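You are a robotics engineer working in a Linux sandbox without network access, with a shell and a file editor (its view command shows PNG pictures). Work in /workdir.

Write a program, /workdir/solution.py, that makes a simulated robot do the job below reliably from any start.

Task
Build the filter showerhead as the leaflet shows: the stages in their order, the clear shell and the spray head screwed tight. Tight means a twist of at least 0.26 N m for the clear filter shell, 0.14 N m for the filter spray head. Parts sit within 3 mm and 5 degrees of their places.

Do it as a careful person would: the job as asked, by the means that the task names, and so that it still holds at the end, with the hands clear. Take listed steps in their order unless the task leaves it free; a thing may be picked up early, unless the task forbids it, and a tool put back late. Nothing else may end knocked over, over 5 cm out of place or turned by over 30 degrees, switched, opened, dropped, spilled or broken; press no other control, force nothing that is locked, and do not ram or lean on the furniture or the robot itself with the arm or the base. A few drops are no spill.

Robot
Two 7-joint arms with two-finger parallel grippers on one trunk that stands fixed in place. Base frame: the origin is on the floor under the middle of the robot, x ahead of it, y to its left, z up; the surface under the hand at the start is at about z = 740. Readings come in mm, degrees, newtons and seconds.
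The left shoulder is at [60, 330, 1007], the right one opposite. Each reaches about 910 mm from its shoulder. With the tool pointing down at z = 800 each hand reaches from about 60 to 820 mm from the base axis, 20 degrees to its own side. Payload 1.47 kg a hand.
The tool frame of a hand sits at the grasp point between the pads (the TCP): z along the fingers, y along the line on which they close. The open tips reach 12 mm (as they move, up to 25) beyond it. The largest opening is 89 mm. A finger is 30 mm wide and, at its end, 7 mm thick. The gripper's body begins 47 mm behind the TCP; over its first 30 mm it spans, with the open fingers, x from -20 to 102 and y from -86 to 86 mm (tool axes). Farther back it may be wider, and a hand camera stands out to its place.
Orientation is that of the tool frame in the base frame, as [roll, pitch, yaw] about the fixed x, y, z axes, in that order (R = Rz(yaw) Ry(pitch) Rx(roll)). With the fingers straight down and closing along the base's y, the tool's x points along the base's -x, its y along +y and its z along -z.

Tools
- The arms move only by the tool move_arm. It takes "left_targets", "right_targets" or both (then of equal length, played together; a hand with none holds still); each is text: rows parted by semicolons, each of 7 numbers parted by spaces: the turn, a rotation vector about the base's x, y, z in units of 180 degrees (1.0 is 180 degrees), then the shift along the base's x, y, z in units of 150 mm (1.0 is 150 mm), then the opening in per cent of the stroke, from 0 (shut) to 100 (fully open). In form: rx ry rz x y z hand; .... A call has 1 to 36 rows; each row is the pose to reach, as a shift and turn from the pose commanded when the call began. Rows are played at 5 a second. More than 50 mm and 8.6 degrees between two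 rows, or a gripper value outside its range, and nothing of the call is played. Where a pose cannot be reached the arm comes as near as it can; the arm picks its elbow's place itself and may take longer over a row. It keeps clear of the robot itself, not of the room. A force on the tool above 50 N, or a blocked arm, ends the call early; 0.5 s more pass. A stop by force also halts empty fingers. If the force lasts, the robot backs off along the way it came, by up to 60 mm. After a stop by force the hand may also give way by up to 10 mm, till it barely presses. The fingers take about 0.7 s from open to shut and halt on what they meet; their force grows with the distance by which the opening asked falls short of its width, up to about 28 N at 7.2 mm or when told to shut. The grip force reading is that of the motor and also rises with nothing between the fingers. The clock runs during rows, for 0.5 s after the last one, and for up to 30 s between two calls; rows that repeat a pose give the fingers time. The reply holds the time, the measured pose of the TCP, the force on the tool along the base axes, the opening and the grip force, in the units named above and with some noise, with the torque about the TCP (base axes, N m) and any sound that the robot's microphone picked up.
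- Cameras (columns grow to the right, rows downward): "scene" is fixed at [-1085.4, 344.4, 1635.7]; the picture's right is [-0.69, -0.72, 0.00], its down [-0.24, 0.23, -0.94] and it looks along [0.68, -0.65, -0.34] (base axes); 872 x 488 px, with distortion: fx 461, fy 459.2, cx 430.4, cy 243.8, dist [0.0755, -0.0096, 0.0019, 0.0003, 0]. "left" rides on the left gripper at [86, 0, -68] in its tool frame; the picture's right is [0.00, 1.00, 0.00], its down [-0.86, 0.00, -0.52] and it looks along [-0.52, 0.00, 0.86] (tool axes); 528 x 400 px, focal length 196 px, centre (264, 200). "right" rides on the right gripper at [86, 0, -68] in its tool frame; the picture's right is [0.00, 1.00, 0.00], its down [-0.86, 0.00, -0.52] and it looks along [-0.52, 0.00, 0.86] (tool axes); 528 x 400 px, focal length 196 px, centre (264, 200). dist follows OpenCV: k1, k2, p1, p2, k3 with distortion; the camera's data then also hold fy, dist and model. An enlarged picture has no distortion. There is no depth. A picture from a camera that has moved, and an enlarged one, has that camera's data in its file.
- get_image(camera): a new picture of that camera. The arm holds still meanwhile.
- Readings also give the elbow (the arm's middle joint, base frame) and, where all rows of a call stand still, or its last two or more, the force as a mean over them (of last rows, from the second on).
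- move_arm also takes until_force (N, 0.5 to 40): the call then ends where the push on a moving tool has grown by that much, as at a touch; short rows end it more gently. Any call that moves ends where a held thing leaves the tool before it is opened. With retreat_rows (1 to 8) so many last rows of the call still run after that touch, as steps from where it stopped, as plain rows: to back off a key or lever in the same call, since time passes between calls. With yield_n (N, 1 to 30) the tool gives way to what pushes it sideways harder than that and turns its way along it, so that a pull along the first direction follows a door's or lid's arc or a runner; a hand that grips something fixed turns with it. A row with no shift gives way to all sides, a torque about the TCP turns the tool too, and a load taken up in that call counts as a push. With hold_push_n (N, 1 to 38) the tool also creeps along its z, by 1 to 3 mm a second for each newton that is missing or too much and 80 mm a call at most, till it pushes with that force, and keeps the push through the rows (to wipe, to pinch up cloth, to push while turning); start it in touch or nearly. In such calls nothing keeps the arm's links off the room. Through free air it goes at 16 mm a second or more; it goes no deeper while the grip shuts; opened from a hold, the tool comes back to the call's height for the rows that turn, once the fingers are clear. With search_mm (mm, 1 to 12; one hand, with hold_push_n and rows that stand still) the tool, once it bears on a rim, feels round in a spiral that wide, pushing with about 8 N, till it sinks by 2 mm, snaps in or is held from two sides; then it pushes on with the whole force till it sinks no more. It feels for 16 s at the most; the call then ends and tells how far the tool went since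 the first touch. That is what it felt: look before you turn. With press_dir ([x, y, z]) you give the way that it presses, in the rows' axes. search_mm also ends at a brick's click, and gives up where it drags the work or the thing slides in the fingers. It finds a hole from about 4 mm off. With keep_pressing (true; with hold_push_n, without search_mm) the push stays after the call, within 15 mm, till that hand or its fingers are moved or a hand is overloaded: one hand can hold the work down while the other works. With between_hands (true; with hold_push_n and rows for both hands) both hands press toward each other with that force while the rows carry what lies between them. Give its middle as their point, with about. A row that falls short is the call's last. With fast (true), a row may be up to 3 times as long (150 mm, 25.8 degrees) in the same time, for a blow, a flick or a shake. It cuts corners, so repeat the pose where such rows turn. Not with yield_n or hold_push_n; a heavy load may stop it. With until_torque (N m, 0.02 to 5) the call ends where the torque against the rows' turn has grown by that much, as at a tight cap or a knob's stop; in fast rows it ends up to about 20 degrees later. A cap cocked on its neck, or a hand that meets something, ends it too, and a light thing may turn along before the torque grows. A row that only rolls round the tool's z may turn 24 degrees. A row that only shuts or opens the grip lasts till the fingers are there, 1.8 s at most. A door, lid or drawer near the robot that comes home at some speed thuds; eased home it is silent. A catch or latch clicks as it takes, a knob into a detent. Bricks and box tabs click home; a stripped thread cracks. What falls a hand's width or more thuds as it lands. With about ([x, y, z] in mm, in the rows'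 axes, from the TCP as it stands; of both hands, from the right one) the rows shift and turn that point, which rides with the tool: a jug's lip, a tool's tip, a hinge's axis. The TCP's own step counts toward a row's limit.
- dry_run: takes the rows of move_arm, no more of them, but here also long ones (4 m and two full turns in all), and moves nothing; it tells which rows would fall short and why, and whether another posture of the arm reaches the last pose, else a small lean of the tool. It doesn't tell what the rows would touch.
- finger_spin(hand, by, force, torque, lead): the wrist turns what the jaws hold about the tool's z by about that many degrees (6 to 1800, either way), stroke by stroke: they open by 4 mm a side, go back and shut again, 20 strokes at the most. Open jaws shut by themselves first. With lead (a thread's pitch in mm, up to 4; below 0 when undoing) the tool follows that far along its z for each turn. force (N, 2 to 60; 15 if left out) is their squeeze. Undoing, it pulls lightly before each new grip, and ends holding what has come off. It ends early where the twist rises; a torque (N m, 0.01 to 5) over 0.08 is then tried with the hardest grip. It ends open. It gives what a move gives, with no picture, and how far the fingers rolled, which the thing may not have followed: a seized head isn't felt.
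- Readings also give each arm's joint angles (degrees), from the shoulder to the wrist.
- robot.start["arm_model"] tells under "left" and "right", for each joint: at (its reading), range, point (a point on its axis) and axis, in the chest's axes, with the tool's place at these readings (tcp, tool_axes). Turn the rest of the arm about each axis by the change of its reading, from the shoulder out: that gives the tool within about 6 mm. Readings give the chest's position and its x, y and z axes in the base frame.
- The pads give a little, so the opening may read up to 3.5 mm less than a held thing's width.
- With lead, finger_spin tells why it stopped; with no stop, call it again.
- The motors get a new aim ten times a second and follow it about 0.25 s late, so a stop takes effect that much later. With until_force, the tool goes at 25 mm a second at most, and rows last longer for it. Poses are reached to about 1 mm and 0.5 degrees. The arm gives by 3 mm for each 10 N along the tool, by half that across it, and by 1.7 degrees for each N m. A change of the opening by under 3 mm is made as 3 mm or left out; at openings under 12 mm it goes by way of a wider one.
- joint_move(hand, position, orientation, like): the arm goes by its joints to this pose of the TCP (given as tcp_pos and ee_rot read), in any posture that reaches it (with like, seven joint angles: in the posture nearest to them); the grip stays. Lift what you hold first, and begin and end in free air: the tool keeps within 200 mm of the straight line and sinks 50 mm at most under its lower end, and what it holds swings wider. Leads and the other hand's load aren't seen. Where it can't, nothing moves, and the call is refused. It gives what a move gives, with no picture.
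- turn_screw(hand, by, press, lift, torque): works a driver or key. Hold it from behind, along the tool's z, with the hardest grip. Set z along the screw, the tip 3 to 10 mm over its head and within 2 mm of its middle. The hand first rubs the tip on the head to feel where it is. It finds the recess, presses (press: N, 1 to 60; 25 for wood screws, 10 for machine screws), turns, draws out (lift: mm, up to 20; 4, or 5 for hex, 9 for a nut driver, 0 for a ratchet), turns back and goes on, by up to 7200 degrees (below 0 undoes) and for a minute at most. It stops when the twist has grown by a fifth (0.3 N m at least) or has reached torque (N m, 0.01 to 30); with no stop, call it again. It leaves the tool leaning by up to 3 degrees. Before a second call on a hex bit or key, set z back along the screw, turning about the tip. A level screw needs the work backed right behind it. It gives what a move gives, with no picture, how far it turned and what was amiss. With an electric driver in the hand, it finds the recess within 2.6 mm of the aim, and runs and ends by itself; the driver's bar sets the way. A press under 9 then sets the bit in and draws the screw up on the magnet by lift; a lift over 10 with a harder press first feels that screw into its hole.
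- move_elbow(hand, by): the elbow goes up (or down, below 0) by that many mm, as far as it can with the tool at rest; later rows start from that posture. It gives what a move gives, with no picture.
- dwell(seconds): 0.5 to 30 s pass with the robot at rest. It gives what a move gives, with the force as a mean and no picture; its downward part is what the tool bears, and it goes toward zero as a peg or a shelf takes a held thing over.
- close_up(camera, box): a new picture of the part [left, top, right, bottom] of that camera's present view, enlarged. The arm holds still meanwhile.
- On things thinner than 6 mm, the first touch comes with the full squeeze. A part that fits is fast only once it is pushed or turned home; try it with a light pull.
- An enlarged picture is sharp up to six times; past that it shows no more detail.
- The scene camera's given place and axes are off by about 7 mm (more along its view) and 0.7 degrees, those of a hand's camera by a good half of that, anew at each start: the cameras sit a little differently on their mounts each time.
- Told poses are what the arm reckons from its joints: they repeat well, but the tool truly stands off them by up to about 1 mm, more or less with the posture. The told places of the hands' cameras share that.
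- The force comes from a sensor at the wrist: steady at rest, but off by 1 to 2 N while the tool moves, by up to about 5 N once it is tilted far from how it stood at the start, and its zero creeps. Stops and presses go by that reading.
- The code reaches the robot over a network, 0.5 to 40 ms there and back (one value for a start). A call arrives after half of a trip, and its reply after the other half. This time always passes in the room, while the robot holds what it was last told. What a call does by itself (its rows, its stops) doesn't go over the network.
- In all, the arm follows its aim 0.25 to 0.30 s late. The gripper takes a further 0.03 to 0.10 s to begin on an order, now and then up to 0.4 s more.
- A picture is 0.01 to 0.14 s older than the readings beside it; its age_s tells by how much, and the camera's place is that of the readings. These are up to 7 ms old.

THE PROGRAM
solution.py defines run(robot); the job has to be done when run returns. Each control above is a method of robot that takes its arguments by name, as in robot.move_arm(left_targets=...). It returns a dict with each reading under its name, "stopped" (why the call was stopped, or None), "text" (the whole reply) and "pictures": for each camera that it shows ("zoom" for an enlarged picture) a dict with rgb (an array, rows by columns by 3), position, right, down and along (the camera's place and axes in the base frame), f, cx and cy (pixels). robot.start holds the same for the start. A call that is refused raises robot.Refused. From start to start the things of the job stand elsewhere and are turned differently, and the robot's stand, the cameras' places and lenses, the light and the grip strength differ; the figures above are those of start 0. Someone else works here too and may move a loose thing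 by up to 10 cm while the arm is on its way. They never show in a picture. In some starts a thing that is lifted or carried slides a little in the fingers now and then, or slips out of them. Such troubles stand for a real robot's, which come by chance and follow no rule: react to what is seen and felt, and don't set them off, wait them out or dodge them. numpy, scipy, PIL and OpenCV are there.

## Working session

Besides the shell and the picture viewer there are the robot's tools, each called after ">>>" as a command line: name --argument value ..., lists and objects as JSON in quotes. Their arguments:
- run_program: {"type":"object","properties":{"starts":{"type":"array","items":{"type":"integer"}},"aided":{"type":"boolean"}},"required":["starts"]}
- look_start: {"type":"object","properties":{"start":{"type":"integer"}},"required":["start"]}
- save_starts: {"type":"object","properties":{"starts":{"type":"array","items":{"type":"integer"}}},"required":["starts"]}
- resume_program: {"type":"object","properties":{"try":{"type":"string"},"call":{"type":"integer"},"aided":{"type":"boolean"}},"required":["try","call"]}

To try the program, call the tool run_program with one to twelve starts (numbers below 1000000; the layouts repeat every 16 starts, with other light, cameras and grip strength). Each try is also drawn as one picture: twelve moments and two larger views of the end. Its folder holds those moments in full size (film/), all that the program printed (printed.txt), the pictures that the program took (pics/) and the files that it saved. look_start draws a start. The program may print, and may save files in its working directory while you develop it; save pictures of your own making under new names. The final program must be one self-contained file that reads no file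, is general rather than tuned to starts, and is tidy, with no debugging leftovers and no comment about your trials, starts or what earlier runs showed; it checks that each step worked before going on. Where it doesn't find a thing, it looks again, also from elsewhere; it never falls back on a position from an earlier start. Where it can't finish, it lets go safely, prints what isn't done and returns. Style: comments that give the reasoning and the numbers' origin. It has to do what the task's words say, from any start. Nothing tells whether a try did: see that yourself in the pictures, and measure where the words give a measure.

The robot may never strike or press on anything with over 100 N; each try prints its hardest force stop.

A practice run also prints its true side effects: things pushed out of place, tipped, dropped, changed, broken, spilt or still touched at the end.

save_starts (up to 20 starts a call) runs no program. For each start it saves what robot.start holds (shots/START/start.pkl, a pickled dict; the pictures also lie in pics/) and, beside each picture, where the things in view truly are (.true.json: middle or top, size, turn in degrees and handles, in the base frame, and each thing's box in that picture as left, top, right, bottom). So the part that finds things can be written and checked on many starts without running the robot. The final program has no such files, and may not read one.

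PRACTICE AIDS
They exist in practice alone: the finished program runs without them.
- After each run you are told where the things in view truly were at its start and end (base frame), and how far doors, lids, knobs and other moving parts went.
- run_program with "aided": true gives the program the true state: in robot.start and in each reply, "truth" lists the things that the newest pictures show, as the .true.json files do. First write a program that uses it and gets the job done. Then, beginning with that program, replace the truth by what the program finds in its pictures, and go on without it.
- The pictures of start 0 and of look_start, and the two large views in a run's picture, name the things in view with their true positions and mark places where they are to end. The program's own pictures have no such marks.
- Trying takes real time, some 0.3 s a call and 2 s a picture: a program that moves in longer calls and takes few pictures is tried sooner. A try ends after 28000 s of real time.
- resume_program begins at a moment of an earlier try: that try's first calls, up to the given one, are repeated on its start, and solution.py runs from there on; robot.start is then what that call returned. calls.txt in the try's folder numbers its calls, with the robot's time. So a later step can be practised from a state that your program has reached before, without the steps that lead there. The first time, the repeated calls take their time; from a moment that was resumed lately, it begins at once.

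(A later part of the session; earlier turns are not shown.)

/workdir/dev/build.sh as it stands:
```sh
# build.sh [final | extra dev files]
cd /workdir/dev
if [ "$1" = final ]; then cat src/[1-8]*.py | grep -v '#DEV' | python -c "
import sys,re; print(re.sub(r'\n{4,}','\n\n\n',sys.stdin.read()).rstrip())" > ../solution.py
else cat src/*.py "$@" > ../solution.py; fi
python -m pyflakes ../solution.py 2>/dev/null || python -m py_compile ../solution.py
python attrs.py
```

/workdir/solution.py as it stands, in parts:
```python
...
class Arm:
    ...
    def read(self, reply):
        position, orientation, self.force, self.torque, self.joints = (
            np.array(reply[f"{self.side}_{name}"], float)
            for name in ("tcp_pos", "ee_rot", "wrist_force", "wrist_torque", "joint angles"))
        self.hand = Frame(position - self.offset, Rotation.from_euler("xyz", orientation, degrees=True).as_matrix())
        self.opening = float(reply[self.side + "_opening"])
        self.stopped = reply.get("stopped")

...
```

>>> run_program --starts '[720,721,722,723,724,726,727,729,730,731,732,735]' --aided true

```text
start 720: the program ran to its end; ended at 920 s after 537 calls; force stops 0; side effects: none; picture: runs/094_start720/film.png
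truly, at the start (base frame, mm): shower filter base middle [438.0, -185.0, 809.0], turned -15.0 degrees; filter housing seal middle [448.0, 34.0, 757.0], turned -89.0 degrees; steel filter screen middle [447.0, 124.0, 758.0], turned -89.0 degrees; cotton filter stage middle [646.0, -382.0, 747.0], turned 108.0 degrees; copper filter stage middle [664.0, 128.0, 755.0], turned 54.0 degrees; carbon filter stage middle [522.0, -179.0, 755.0], turned -167.0 degrees; mineral filter stage middle [576.0, 146.0, 755.0], turned -135.0 degrees; steel filter screen middle [453.0, -306.0, 758.0], turned -89.0 degrees; flow restrictor middle [386.0, -39.0, 757.0], turned -21.0 degrees; clear filter shell middle [607.0, -228.0, 776.0], turned -129.0 degrees; filter spray head middle [654.0, -2.0, 780.0], turned -99.0 degrees; brown work board middle [535.0, -89.0, 752.0], turned -89.0 degrees
truly, at the end (base frame, mm): shower filter base middle [560.0, -89.0, 809.0], turned -32.0 degrees; filter housing seal middle [561.0, -89.0, 780.0], turned -106.0 degrees; steel filter screen middle [560.0, -89.0, 794.0], turned -91.0 degrees; cotton filter stage middle [560.0, -89.0, 803.0], turned 111.0 degrees; copper filter stage middle [560.0, -89.0, 817.0], turned 110.0 degrees; carbon filter stage middle [560.0, -89.0, 831.0], turned 155.0 degrees; mineral filter stage middle [560.0, -89.0, 845.0], turned -137.0 degrees; steel filter screen middle [561.0, -89.0, 854.0], turned -91.0 degrees; flow restrictor middle [560.0, -89.0, 895.0], turned -13.0 degrees; clear filter shell middle [560.0, -89.0, 837.0], turned 65.0 degrees; filter spray head middle [560.0, -89.0, 916.0], turned -101.0 degrees
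truly, parts that move: heated towel rail switch slides from 0 (shut) to 13 (open) mm: 0 at the start, 0 to 0 on the way, 0 at the end
#429 The shell is tightened with 0.59 N m.
#534 The spray head is tightened with 0.36 N m.
#536 The showerhead is built.
537 calls 124 pictures 1594 s, cpu 78

start 721: the program ran to its end; ended at 903 s after 522 calls; force stops 0; side effects: none; picture: runs/094_start721/film.png
truly, at the start (base frame, mm): shower filter base middle [290.0, -61.0, 809.0], turned -109.0 degrees; filter housing seal middle [359.0, 134.0, 757.0], turned -90.0 degrees; steel filter screen middle [359.0, 225.0, 758.0], turned -90.0 degrees; cotton filter stage middle [530.0, -254.0, 755.0], turned -17.0 degrees; copper filter stage middle [560.0, 23.0, 755.0], turned 51.0 degrees; carbon filter stage middle [434.0, -77.0, 755.0], turned 95.0 degrees; mineral filter stage middle [415.0, 302.0, 747.0], turned -29.0 degrees; steel filter screen middle [359.0, -205.0, 758.0], turned -90.0 degrees; flow restrictor middle [298.0, 3.0, 757.0], turned -118.0 degrees; clear filter shell middle [523.0, -97.0, 776.0], turned -48.0 degrees; filter spray head middle [518.0, 167.0, 780.0], turned 16.0 degrees; brown work board middle [444.0, 10.0, 752.0], turned -90.0 degrees
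truly, at the end (base frame, mm): shower filter base middle [469.0, 10.0, 809.0], turned -93.0 degrees; filter housing seal middle [470.0, 10.0, 780.0], turned -109.0 degrees; steel filter screen middle [470.0, 10.0, 854.0], turned -93.0 degrees; cotton filter stage middle [469.0, 10.0, 803.0], turned 146.0 degrees; copper filter stage middle [469.0, 10.0, 817.0], turned 93.0 degrees; carbon filter stage middle [469.0, 10.0, 831.0], turned 63.0 degrees; mineral filter stage middle [470.0, 10.0, 845.0], turned -35.0 degrees; flow restrictor middle [470.0, 10.0, 895.0], turned -120.0 degrees; clear filter shell middle [469.0, 10.0, 837.0], turned 159.0 degrees; filter spray head middle [469.0, 10.0, 916.0], turned 13.0 degrees
#80 base: it isn't where it was.
#419 The shell is tightened with 0.50 N m.
#518 The spray head is tightened with 0.33 N m.
#520 The showerhead is built.
522 calls 136 pictures 1538 s, cpu 93

start 722: the program ran to its end; ended at 995 s after 571 calls; force stops 0; side effects: none; picture: runs/094_start722/film.png
truly, at the start (base frame, mm): shower filter base middle [480.0, -146.0, 809.0], turned -80.0 degrees; filter housing seal middle [443.0, -18.0, 757.0], turned -92.0 degrees; steel filter screen middle [446.0, 73.0, 758.0], turned -92.0 degrees; cotton filter stage middle [674.0, -412.0, 754.0], turned -47.0 degrees; copper filter stage middle [605.0, 23.0, 755.0], turned -136.0 degrees; carbon filter stage middle [538.0, -240.0, 755.0], turned 88.0 degrees; mineral filter stage middle [514.0, 152.0, 747.0], turned 65.0 degrees; steel filter screen middle [434.0, -357.0, 758.0], turned -92.0 degrees; flow restrictor middle [476.0, -214.0, 757.0], turned -156.0 degrees; clear filter shell middle [648.0, -291.0, 775.0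], turned 177.0 degrees; filter spray head middle [639.0, -203.0, 780.0], turned 4.0 degrees; brown work board middle [525.0, -145.0, 752.0], turned -92.0 degrees; shower filter leaflet middle [859.0, -185.0, 873.0], turned -98.0 degrees
truly, at the end (base frame, mm): shower filter base middle [550.0, -145.0, 809.0], turned -95.0 degrees; filter housing seal middle [551.0, -145.0, 780.0], turned -107.0 degrees; steel filter screen middle [550.0, -145.0, 794.0], turned -94.0 degrees; cotton filter stage middle [551.0, -145.0, 803.0], turned -86.0 degrees; copper filter stage middle [550.0, -145.0, 817.0], turned -139.0 degrees; carbon filter stage middle [550.0, -145.0, 831.0], turned 40.0 degrees; mineral filter stage middle [550.0, -145.0, 845.0], turned 64.0 degrees; steel filter screen middle [550.0, -145.0, 854.0], turned -98.0 degrees; clear filter shell middle [550.0, -145.0, 837.0], turned 70.0 degrees; filter spray head middle [550.0, -145.0, 916.0], turned 122.0 degrees
truly, parts that move: heated towel rail switch slides from 0 (shut) to 13 (open) mm: 0 at the start, 0 to 0 on the way, 0 at the end
#455 The shell is tightened with 0.48 N m.
#568 The spray head is tightened with 0.36 N m.
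#570 The showerhead is built.
571 calls 127 pictures 1650 s, cpu 86

start 723: the program ran to its end; ended at 979 s after 574 calls; force stops 0; side effects: none; picture: runs/094_start723/film.png
truly, at the start (base frame, mm): shower filter base middle [364.0, -72.0, 809.0], turned 13.0 degrees; filter housing seal middle [405.0, 139.0, 757.0], turned -91.0 degrees; steel filter screen middle [406.0, 230.0, 758.0], turned -90.0 degrees; cotton filter stage middle [623.0, -264.0, 752.0], turned -20.0 degrees; copper filter stage middle [633.0, -40.0, 755.0], turned 92.0 degrees; carbon filter stage middle [491.0, -67.0, 755.0], turned 36.0 degrees; mineral filter stage middle [516.0, 103.0, 755.0], turned -43.0 degrees; steel filter screen middle [402.0, -200.0, 758.0], turned -90.0 degrees; flow restrictor middle [337.0, 39.0, 757.0], turned -106.0 degrees; clear filter shell middle [624.0, -130.0, 776.0], turned 90.0 degrees; filter spray head middle [656.0, 296.0, 772.0], turned 175.0 degrees; brown work board middle [489.0, 14.0, 752.0], turned -90.0 degrees
truly, at the end (base frame, mm): shower filter base middle [514.0, 14.0, 809.0], turned 26.0 degrees; filter housing seal middle [515.0, 14.0, 780.0], turned -112.0 degrees; steel filter screen middle [514.0, 14.0, 794.0], turned -95.0 degrees; cotton filter stage middle [515.0, 14.0, 803.0], turned -26.0 degrees; copper filter stage middle [514.0, 14.0, 817.0], turned 87.0 degrees; carbon filter stage middle [514.0, 14.0, 831.0], turned 47.0 degrees; mineral filter stage middle [514.0, 14.0, 845.0], turned -90.0 degrees; steel filter screen middle [514.0, 14.0, 854.0], turned -96.0 degrees; flow restrictor middle [514.0, 14.0, 895.0], turned -107.0 degrees; clear filter shell middle [514.0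, 14.0, 837.0], turned -118.0 degrees; filter spray head middle [514.0, 14.0, 916.0], turned 170.0 degrees
#109 seal: row 4 (right hand): the held thing left the tool; the commanded pose is now the meas
#463 The shell is tightened with 0.72 N m.
#570 The spray head is tightened with 0.26 N m.
#572 The showerhead is built.
574 calls 134 pictures 1512 s, cpu 86

start 724: the program ran to its end; ended at 1000 s after 542 calls; force stops 0; side effects: none; picture: runs/094_start724/film.png
truly, at the start (base frame, mm): shower filter base middle [446.0, -40.0, 809.0], turned 58.0 degrees; filter housing seal middle [498.0, 59.0, 757.0], turned -89.0 degrees; steel filter screen middle [496.0, 149.0, 758.0], turned -89.0 degrees; cotton filter stage middle [695.0, -384.0, 747.0], turned 97.0 degrees; copper filter stage middle [728.0, -4.0, 755.0], turned -76.0 degrees; carbon filter stage middle [528.0, -51.0, 755.0], turned -95.0 degrees; mineral filter stage middle [571.0, 68.0, 755.0], turned -169.0 degrees; steel filter screen middle [504.0, -281.0, 758.0], turned -89.0 degrees; flow restrictor middle [431.0, -201.0, 757.0], turned -105.0 degrees; clear filter shell middle [654.0, -200.0, 776.0], turned -179.0 degrees; filter spray head middle [672.0, -84.0, 780.0], turned 10.0 degrees; brown work board middle [585.0, -64.0, 752.0], turned -89.0 degrees
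truly, at the end (base frame, mm): shower filter base middle [610.0, -64.0, 809.0], turned -32.0 degrees; filter housing seal middle [611.0, -64.0, 780.0], turned -94.0 degrees; steel filter screen middle [610.0, -63.0, 854.0], turned -94.0 degrees; cotton filter stage middle [611.0, -64.0, 803.0], turned 153.0 degrees; copper filter stage middle [611.0, -64.0, 817.0], turned -20.0 degrees; carbon filter stage middle [611.0, -64.0, 831.0], turned -114.0 degrees; mineral filter stage middle [611.0, -64.0, 845.0], turned -173.0 degrees; steel filter screen middle [611.0, -64.0, 794.0], turned -34.0 degrees; clear filter shell middle [610.0, -64.0, 837.0], turned 80.0 degrees; filter spray head middle [610.0, -64.0, 916.0], turned 128.0 degrees
#439 The shell is tightened with 0.48 N m.
#538 The spray head is tightened with 0.26 N m.
#540 The showerhead is built.
542 calls 127 pictures 1580 s, cpu 140

start 726: the program ran to its end; ended at 980 s after 570 calls; force stops 0; side effects: none; picture: runs/094_start726/film.png
truly, at the start (base frame, mm): shower filter base middle [340.0, 6.0, 809.0], turned -81.0 degrees; filter housing seal middle [359.0, 84.0, 757.0], turned -90.0 degrees; steel filter screen middle [359.0, 175.0, 758.0], turned -90.0 degrees; cotton filter stage middle [578.0, -199.0, 755.0], turned -50.0 degrees; copper filter stage middle [507.0, 267.0, 747.0], turned 11.0 degrees; carbon filter stage middle [386.0, -134.0, 755.0], turned 153.0 degrees; mineral filter stage middle [477.0, 158.0, 755.0], turned 78.0 degrees; steel filter screen middle [359.0, -255.0, 758.0], turned -90.0 degrees; flow restrictor middle [438.0, -137.0, 757.0], turned -26.0 degrees; clear filter shell middle [566.0, -114.0, 776.0], turned -123.0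 degrees; filter spray head middle [586.0, 222.0, 780.0], turned -98.0 degrees; brown work board middle [444.0, -40.0, 752.0], turned -90.0 degrees; shower filter leaflet middle [749.0, -10.0, 873.0], turned -93.0 degrees
truly, at the end (base frame, mm): shower filter base middle [469.0, -40.0, 809.0], turned -93.0 degrees; filter housing seal middle [470.0, -40.0, 780.0], turned -109.0 degrees; steel filter screen middle [469.0, -40.0, 794.0], turned -93.0 degrees; cotton filter stage middle [470.0, -40.0, 803.0], turned 98.0 degrees; copper filter stage middle [470.0, -40.0, 817.0], turned 153.0 degrees; carbon filter stage middle [469.0, -40.0, 831.0], turned 109.0 degrees; mineral filter stage middle [469.0, -40.0, 845.0], turned 75.0 degrees; steel filter screen middle [469.0, -40.0, 854.0], turned -94.0 degrees; flow restrictor middle [469.0, -39.0, 895.0], turned -88.0 degrees; clear filter shell middle [469.0, -40.0, 837.0], turned 65.0 degrees; filter spray head middle [469.0, -40.0, 916.0], turned -99.0 degrees
#463 The shell is tightened with 0.65 N m.
#566 The spray head is tightened with 0.33 N m.
#568 The showerhead is built.
570 calls 129 pictures 1641 s, cpu 98

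start 727: the program ran to its end; ended at 1071 s after 601 calls; force stops 0; side effects: none; picture: runs/094_start727/film.png
truly, at the start (base frame, mm): shower filter base middle [410.0, -99.0, 809.0], turned 176.0 degrees; filter housing seal middle [459.0, 84.0, 757.0], turned -90.0 degrees; steel filter screen middle [459.0, 175.0, 758.0], turned -90.0 degrees; cotton filter stage middle [584.0, -214.0, 755.0], turned 146.0 degrees; copper filter stage middle [644.0, 143.0, 755.0], turned 143.0 degrees; carbon filter stage middle [376.0, -21.0, 753.0], turned -38.0 degrees; mineral filter stage middle [565.0, 113.0, 755.0], turned -95.0 degrees; steel filter screen middle [459.0, -255.0, 758.0], turned -90.0 degrees; flow restrictor middle [376.0, -269.0, 749.0], turned 75.0 degrees; clear filter shell middle [667.0, -61.0, 776.0], turned -7.0 degrees; filter spray head middle [602.0, 286.0, 772.0], turned 7.0 degrees; brown work board middle [544.0, -40.0, 752.0], turned -90.0 degrees
truly, at the end (base frame, mm): shower filter base middle [569.0, -40.0, 809.0], turned 147.0 degrees; filter housing seal middle [570.0, -40.0, 780.0], turned -107.0 degrees; steel filter screen middle [569.0, -39.0, 794.0], turned -93.0 degrees; cotton filter stage middle [569.0, -40.0, 803.0], turned 144.0 degrees; copper filter stage middle [569.0, -40.0, 817.0], turned 140.0 degrees; carbon filter stage middle [569.0, -40.0, 831.0], turned -132.0 degrees; mineral filter stage middle [569.0, -40.0, 845.0], turned -98.0 degrees; steel filter screen middle [569.0, -40.0, 854.0], turned 86.0 degrees; clear filter shell middle [569.0, -40.0, 837.0], turned -88.0 degrees; filter spray head middle [569.0, -40.0, 916.0], turned 5.0 degrees
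truly, parts that move: heated towel rail switch slides from 0 (shut) to 13 (open) mm: 0 at the start, 0 to 0 on the way, 0 at the end
#443 The shell is tightened with 0.50 N m.
#462 restrictor: row 5 (right hand): the held thing left the tool; the commanded pose is now th
#595 The spray head is tightened with 0.30 N m.
#598 The showerhead is built.
601 calls 139 pictures 1731 s, cpu 100

start 729: the program ran to its end; ended at 998 s after 577 calls; force stops 0; side effects: none; picture: runs/094_start729/film.png
truly, at the start (base frame, mm): shower filter base middle [392.0, 34.0, 809.0], turned 56.0 degrees; filter housing seal middle [436.0, 175.0, 757.0], turned -88.0 degrees; steel filter screen middle [433.0, 266.0, 758.0], turned -88.0 degrees; cotton filter stage middle [533.0, -188.0, 755.0], turned -29.0 degrees; copper filter stage middle [704.0, 344.0, 747.0], turned 119.0 degrees; carbon filter stage middle [479.0, -19.0, 755.0], turned -76.0 degrees; mineral filter stage middle [554.0, 353.0, 747.0], turned -99.0 degrees; steel filter screen middle [448.0, -164.0, 758.0], turned -88.0 degrees; flow restrictor middle [481.0, -68.0, 757.0], turned 71.0 degrees; clear filter shell middle [646.0, 4.0, 776.0], turned 120.0 degrees; filter spray head middle [654.0, 175.0, 780.0], turned -21.0 degrees; brown work board middle [526.0, 53.0, 752.0], turned -88.0 degrees; shower filter leaflet middle [844.0, -38.0, 873.0], turned -96.0 degrees
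truly, at the end (base frame, mm): shower filter base middle [551.0, 54.0, 809.0], turned 29.0 degrees; filter housing seal middle [551.0, 54.0, 780.0], turned -89.0 degrees; steel filter screen middle [550.0, 54.0, 794.0], turned -91.0 degrees; cotton filter stage middle [551.0, 54.0, 803.0], turned 4.0 degrees; copper filter stage middle [551.0, 55.0, 817.0], turned 115.0 degrees; carbon filter stage middle [551.0, 55.0, 831.0], turned -102.0 degrees; mineral filter stage middle [551.0, 55.0, 845.0], turned -103.0 degrees; steel filter screen middle [551.0, 55.0, 854.0], turned -88.0 degrees; flow restrictor middle [551.0, 54.0, 895.0], turned 69.0 degrees; clear filter shell middle [551.0, 54.0, 837.0], turned -88.0 degrees; filter spray head middle [551.0, 54.0, 916.0], turned -23.0 degrees
#125 seal: row 7 (left hand): the held thing left the tool; the commanded pose is now the measu
#468 The shell is tightened with 0.49 N m.
#573 The spray head is tightened with 0.27 N m.
#575 The showerhead is built.
577 calls 139 pictures 1614 s, cpu 94

start 730: the program ran to its end; ended at 940 s after 556 calls; force stops 0; side effects: none; picture: runs/094_start730/film.png
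truly, at the start (base frame, mm): shower filter base middle [505.0, -43.0, 809.0], turned -83.0 degrees; filter housing seal middle [409.0, 184.0, 757.0], turned -90.0 degrees; steel filter screen middle [409.0, 275.0, 758.0], turned -90.0 degrees; cotton filter stage middle [485.0, -213.0, 753.0], turned 39.0 degrees; copper filter stage middle [624.0, 266.0, 755.0], turned -17.0 degrees; carbon filter stage middle [373.0, -79.0, 755.0], turned -25.0 degrees; mineral filter stage middle [499.0, 334.0, 753.0], turned 104.0 degrees; steel filter screen middle [409.0, -155.0, 758.0], turned -90.0 degrees; flow restrictor middle [396.0, -23.0, 757.0], turned 153.0 degrees; clear filter shell middle [627.0, 44.0, 776.0], turned 65.0 degrees; filter spray head middle [642.0, 362.0, 772.0], turned -166.0 degrees; brown work board middle [494.0, 60.0, 752.0], turned -90.0 degrees
truly, at the end (base frame, mm): shower filter base middle [519.0, 60.0, 809.0], turned -93.0 degrees; filter housing seal middle [520.0, 60.0, 780.0], turned -109.0 degrees; steel filter screen middle [520.0, 59.0, 794.0], turned -91.0 degrees; cotton filter stage middle [519.0, 60.0, 803.0], turned 37.0 degrees; copper filter stage middle [519.0, 59.0, 817.0], turned -9.0 degrees; carbon filter stage middle [520.0, 60.0, 831.0], turned -24.0 degrees; mineral filter stage middle [520.0, 60.0, 845.0], turned 102.0 degrees; steel filter screen middle [520.0, 60.0, 854.0], turned -93.0 degrees; flow restrictor middle [520.0, 59.0, 895.0], turned 152.0 degrees; clear filter shell middle [519.0, 60.0, 837.0], turned -118.0 degrees; filter spray head middle [519.0, 60.0, 916.0], turned -169.0 degrees
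#273 copper stage: it is no longer between the fingers.
#442 The shell is tightened with 0.56 N m.
#552 The spray head is tightened with 0.36 N m.
#554 The showerhead is built.
556 calls 129 pictures 1546 s, cpu 82

start 731: the program ran to its end; ended at 1037 s after 606 calls; force stops 0; side effects: none; picture: runs/094_start731/film.png
truly, at the start (base frame, mm): shower filter base middle [294.0, -84.0, 809.0], turned -26.0 degrees; filter housing seal middle [359.0, 85.0, 757.0], turned -90.0 degrees; steel filter screen middle [359.0, 175.0, 758.0], turned -90.0 degrees; cotton filter stage middle [512.0, -214.0, 755.0], turned 38.0 degrees; copper filter stage middle [502.0, 284.0, 747.0], turned -125.0 degrees; carbon filter stage middle [287.0, 75.0, 755.0], turned 104.0 degrees; mineral filter stage middle [475.0, 104.0, 755.0], turned 76.0 degrees; steel filter screen middle [359.0, -255.0, 758.0], turned -90.0 degrees; flow restrictor middle [325.0, -24.0, 757.0], turned -178.0 degrees; clear filter shell middle [546.0, -24.0, 776.0], turned 90.0 degrees; filter spray head middle [573.0, 65.0, 780.0], turned -178.0 degrees; brown work board middle [444.0, -40.0, 752.0], turned -90.0 degrees; shower filter leaflet middle [751.0, 8.0, 873.0], turned -91.0 degrees
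truly, at the end (base frame, mm): shower filter base middle [469.0, -40.0, 809.0], turned -33.0 degrees; filter housing seal middle [470.0, -40.0, 780.0], turned -14.0 degrees; steel filter screen middle [469.0, -41.0, 794.0], turned -94.0 degrees; cotton filter stage middle [469.0, -40.0, 803.0], turned 34.0 degrees; copper filter stage middle [469.0, -40.0, 817.0], turned -123.0 degrees; carbon filter stage middle [469.0, -40.0, 831.0], turned 111.0 degrees; mineral filter stage middle [469.0, -40.0, 845.0], turned 44.0 degrees; steel filter screen middle [469.0, -40.0, 854.0], turned 66.0 degrees; flow restrictor middle [469.0, -40.0, 895.0], turned 180.0 degrees; clear filter shell middle [469.0, -40.0, 837.0], turned -96.0 degrees; filter spray head middle [469.0, -40.0, 916.0], turned -179.0 degrees
#404 shell: row 6 (right hand): the held thing left the tool; the commanded pose is now the mea
#489 The shell is tightened with 0.66 N m.
#602 The spray head is tightened with 0.26 N m.
#604 The showerhead is built.
606 calls 146 pictures 1677 s, cpu 114

start 732: the program ran to its end; ended at 1052 s after 603 calls; force stops 0; side effects: none; picture: runs/094_start732/film.png
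truly, at the start (base frame, mm): shower filter base middle [491.0, -80.0, 809.0], turned 139.0 degrees; filter housing seal middle [499.0, 56.0, 757.0], turned -90.0 degrees; steel filter screen middle [498.0, 146.0, 758.0], turned -90.0 degrees; cotton filter stage middle [647.0, -387.0, 747.0], turned 178.0 degrees; copper filter stage middle [678.0, 118.0, 755.0], turned -147.0 degrees; carbon filter stage middle [436.0, -229.0, 755.0], turned -109.0 degrees; mineral filter stage middle [580.0, 47.0, 755.0], turned 83.0 degrees; steel filter screen middle [502.0, -284.0, 758.0], turned -90.0 degrees; flow restrictor middle [582.0, -162.0, 757.0], turned -112.0 degrees; clear filter shell middle [666.0, -115.0, 776.0], turned 41.0 degrees; filter spray head middle [705.0, -14.0, 780.0], turned 127.0 degrees; brown work board middle [585.0, -68.0, 752.0], turned -90.0 degrees
truly, at the end (base frame, mm): shower filter base middle [610.0, -68.0, 809.0], turned 147.0 degrees; filter housing seal middle [611.0, -67.0, 780.0], turned -95.0 degrees; steel filter screen middle [611.0, -68.0, 794.0], turned -96.0 degrees; cotton filter stage middle [610.0, -68.0, 803.0], turned 173.0 degrees; copper filter stage middle [610.0, -68.0, 817.0], turned -152.0 degrees; carbon filter stage middle [610.0, -68.0, 831.0], turned -118.0 degrees; mineral filter stage middle [610.0, -68.0, 845.0], turned 78.0 degrees; steel filter screen middle [610.0, -68.0, 854.0], turned -94.0 degrees; clear filter shell middle [610.0, -68.0, 837.0], turned -94.0 degrees; filter spray head middle [610.0, -68.0, 916.0], turned 124.0 degrees
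truly, parts that move: heated towel rail switch slides from 0 (shut) to 13 (open) mm: 0 at the start, 0 to 0 on the way, 0 at the end
#302 cotton stage: it is no longer between the fingers.
#486 The shell is tightened with 0.63 N m.
#599 The spray head is tightened with 0.33 N m.
#601 The showerhead is built.
603 calls 133 pictures 1662 s, cpu 94

start 735: the program ran to its end; ended at 972 s after 575 calls; force stops 0; side effects: none; picture: runs/094_start735/film.png
truly, at the start (base frame, mm): shower filter base middle [312.0, 15.0, 809.0], turned 27.0 degrees; filter housing seal middle [309.0, 134.0, 757.0], turned -90.0 degrees; steel filter screen middle [309.0, 225.0, 758.0], turned -90.0 degrees; cotton filter stage middle [339.0, -287.0, 747.0], turned -55.0 degrees; copper filter stage middle [485.0, 306.0, 747.0], turned -75.0 degrees; carbon filter stage middle [433.0, -125.0, 755.0], turned 142.0 degrees; mineral filter stage middle [392.0, 303.0, 747.0], turned -31.0 degrees; steel filter screen middle [309.0, -205.0, 758.0], turned -90.0 degrees; clear filter shell middle [496.0, 42.0, 776.0], turned 146.0 degrees; filter spray head middle [482.0, 191.0, 780.0], turned -115.0 degrees; shower filter leaflet middle [695.0, 12.0, 873.0], turned -84.0 degrees; brown work board middle [394.0, 10.0, 752.0], turned -90.0 degrees
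truly, at the end (base frame, mm): shower filter base middle [419.0, 10.0, 809.0], turned 27.0 degrees; filter housing seal middle [420.0, 10.0, 780.0], turned -109.0 degrees; steel filter screen middle [419.0, 10.0, 854.0], turned -93.0 degrees; cotton filter stage middle [419.0, 10.0, 803.0], turned -61.0 degrees; copper filter stage middle [419.0, 9.0, 817.0], turned 116.0 degrees; carbon filter stage middle [419.0, 10.0, 831.0], turned 168.0 degrees; mineral filter stage middle [419.0, 10.0, 845.0], turned -35.0 degrees; clear filter shell middle [419.0, 10.0, 837.0], turned -73.0 degrees; filter spray head middle [419.0, 10.0, 916.0], turned -117.0 degrees
#465 The shell is tightened with 0.57 N m.
#571 The spray head is tightened with 0.34 N m.
#573 The showerhead is built.
575 calls 136 pictures 1636 s, cpu 96
```

```bash
cd /workdir; ls runs | tail -3; sh dev/build.sh final; cmp solution.py dev/final_093.py && echo same; wc -l solution.py; awk 'length>120' solution.py; grep -nE 'DEV|log\(|truth|open\(|pickle|versus|\bstart [0-9]|\brun [0-9]|trial' solution.py
```

```text
094_start731
094_start732
094_start735
unknown attrs: ['Refused', 'start']
unused: [] []
same
2055 solution.py
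273:    logs = np.log(colours + 8)
501:                rise.append(np.log((view.colours(light, reach) + 8) / (view.colours(dark) + 8))[..., channel])
532:    outside, inside = (np.log(view.colours(places[:, None] + points + normals * way).mean(2) + 10)
```

```bash
cd /workdir; cmp solution.py dev/final_093.py && echo same; wc -l solution.py; python -c "import ast;ast.parse(open('solution.py').read())"; sed -n 1,80p solution.py
```

```text
same
2055 solution.py
"""Builds the filter showerhead: the base into the board's socket, then seal, screen, the four stages
in the leaflet's order and the second screen onto it, the shell screwed on, the restrictor into the
shell's neck and the spray head screwed on.

Seeing: each hand camera is first calibrated on the socket. A part is spotted by its colour from high
over the table, and placed to about half a millimetre by fitting its outline to a close picture.
Planning: grips and paths are chosen against a height map of the table and a model of the arm.
Doing: the next step always follows from what was last seen and felt, so a part that has slipped
or been moved is simply found and taken again.

Lengths are in mm, angles in degrees, forces in N and twists in N m.
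"""
import collections
import copy
import functools
import itertools

import cv2
import numpy as np
from scipy.ndimage import gaussian_filter1d
from scipy.optimize import least_squares
from scipy.spatial.transform import Rotation

AHEAD, LEFT, UP = np.eye(3)


class Failure(Exception):
    """A step can't be completed."""


# ------------------------------------------------------------------ geometry

def norm(v):
    return np.linalg.norm(v, axis=-1)


def unit(v):
    return v / np.maximum(norm(v), 1e-12)[..., None]


def level(degrees):
    """The level unit vector at this angle from the base's x."""
    t = np.radians(degrees)
    return np.stack([np.cos(t), np.sin(t), 0 * t], -1)


def bearing(v):
    return np.degrees(np.arctan2(v[1], v[0]))


def wrap(angle, period=360.0):
    return (angle + period / 2) % period - period / 2


def turn(vector):
    """The matrix of a rotation vector in degrees."""
    return Rotation.from_rotvec(vector, degrees=True).as_matrix()


def turn_of(matrix):
    return Rotation.from_matrix(matrix).as_rotvec(degrees=True)


def angle(a, b):
    return np.degrees(np.arctan2(norm(np.cross(a, b)), a @ b))


def slant(hand):
    """How far the fingers are from pointing straight down."""
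    return angle(hand.axes[:, 2], -UP)


def swing(a, b):
    """The smallest rotation, as a vector, that takes direction a to a nearby direction b."""
    return unit(np.cross(a, b)) * angle(a, b)


def basis(axis, across=None):
    """Axes with z along axis and y toward across; if that is left out, y is level."""
    if across is None:
```

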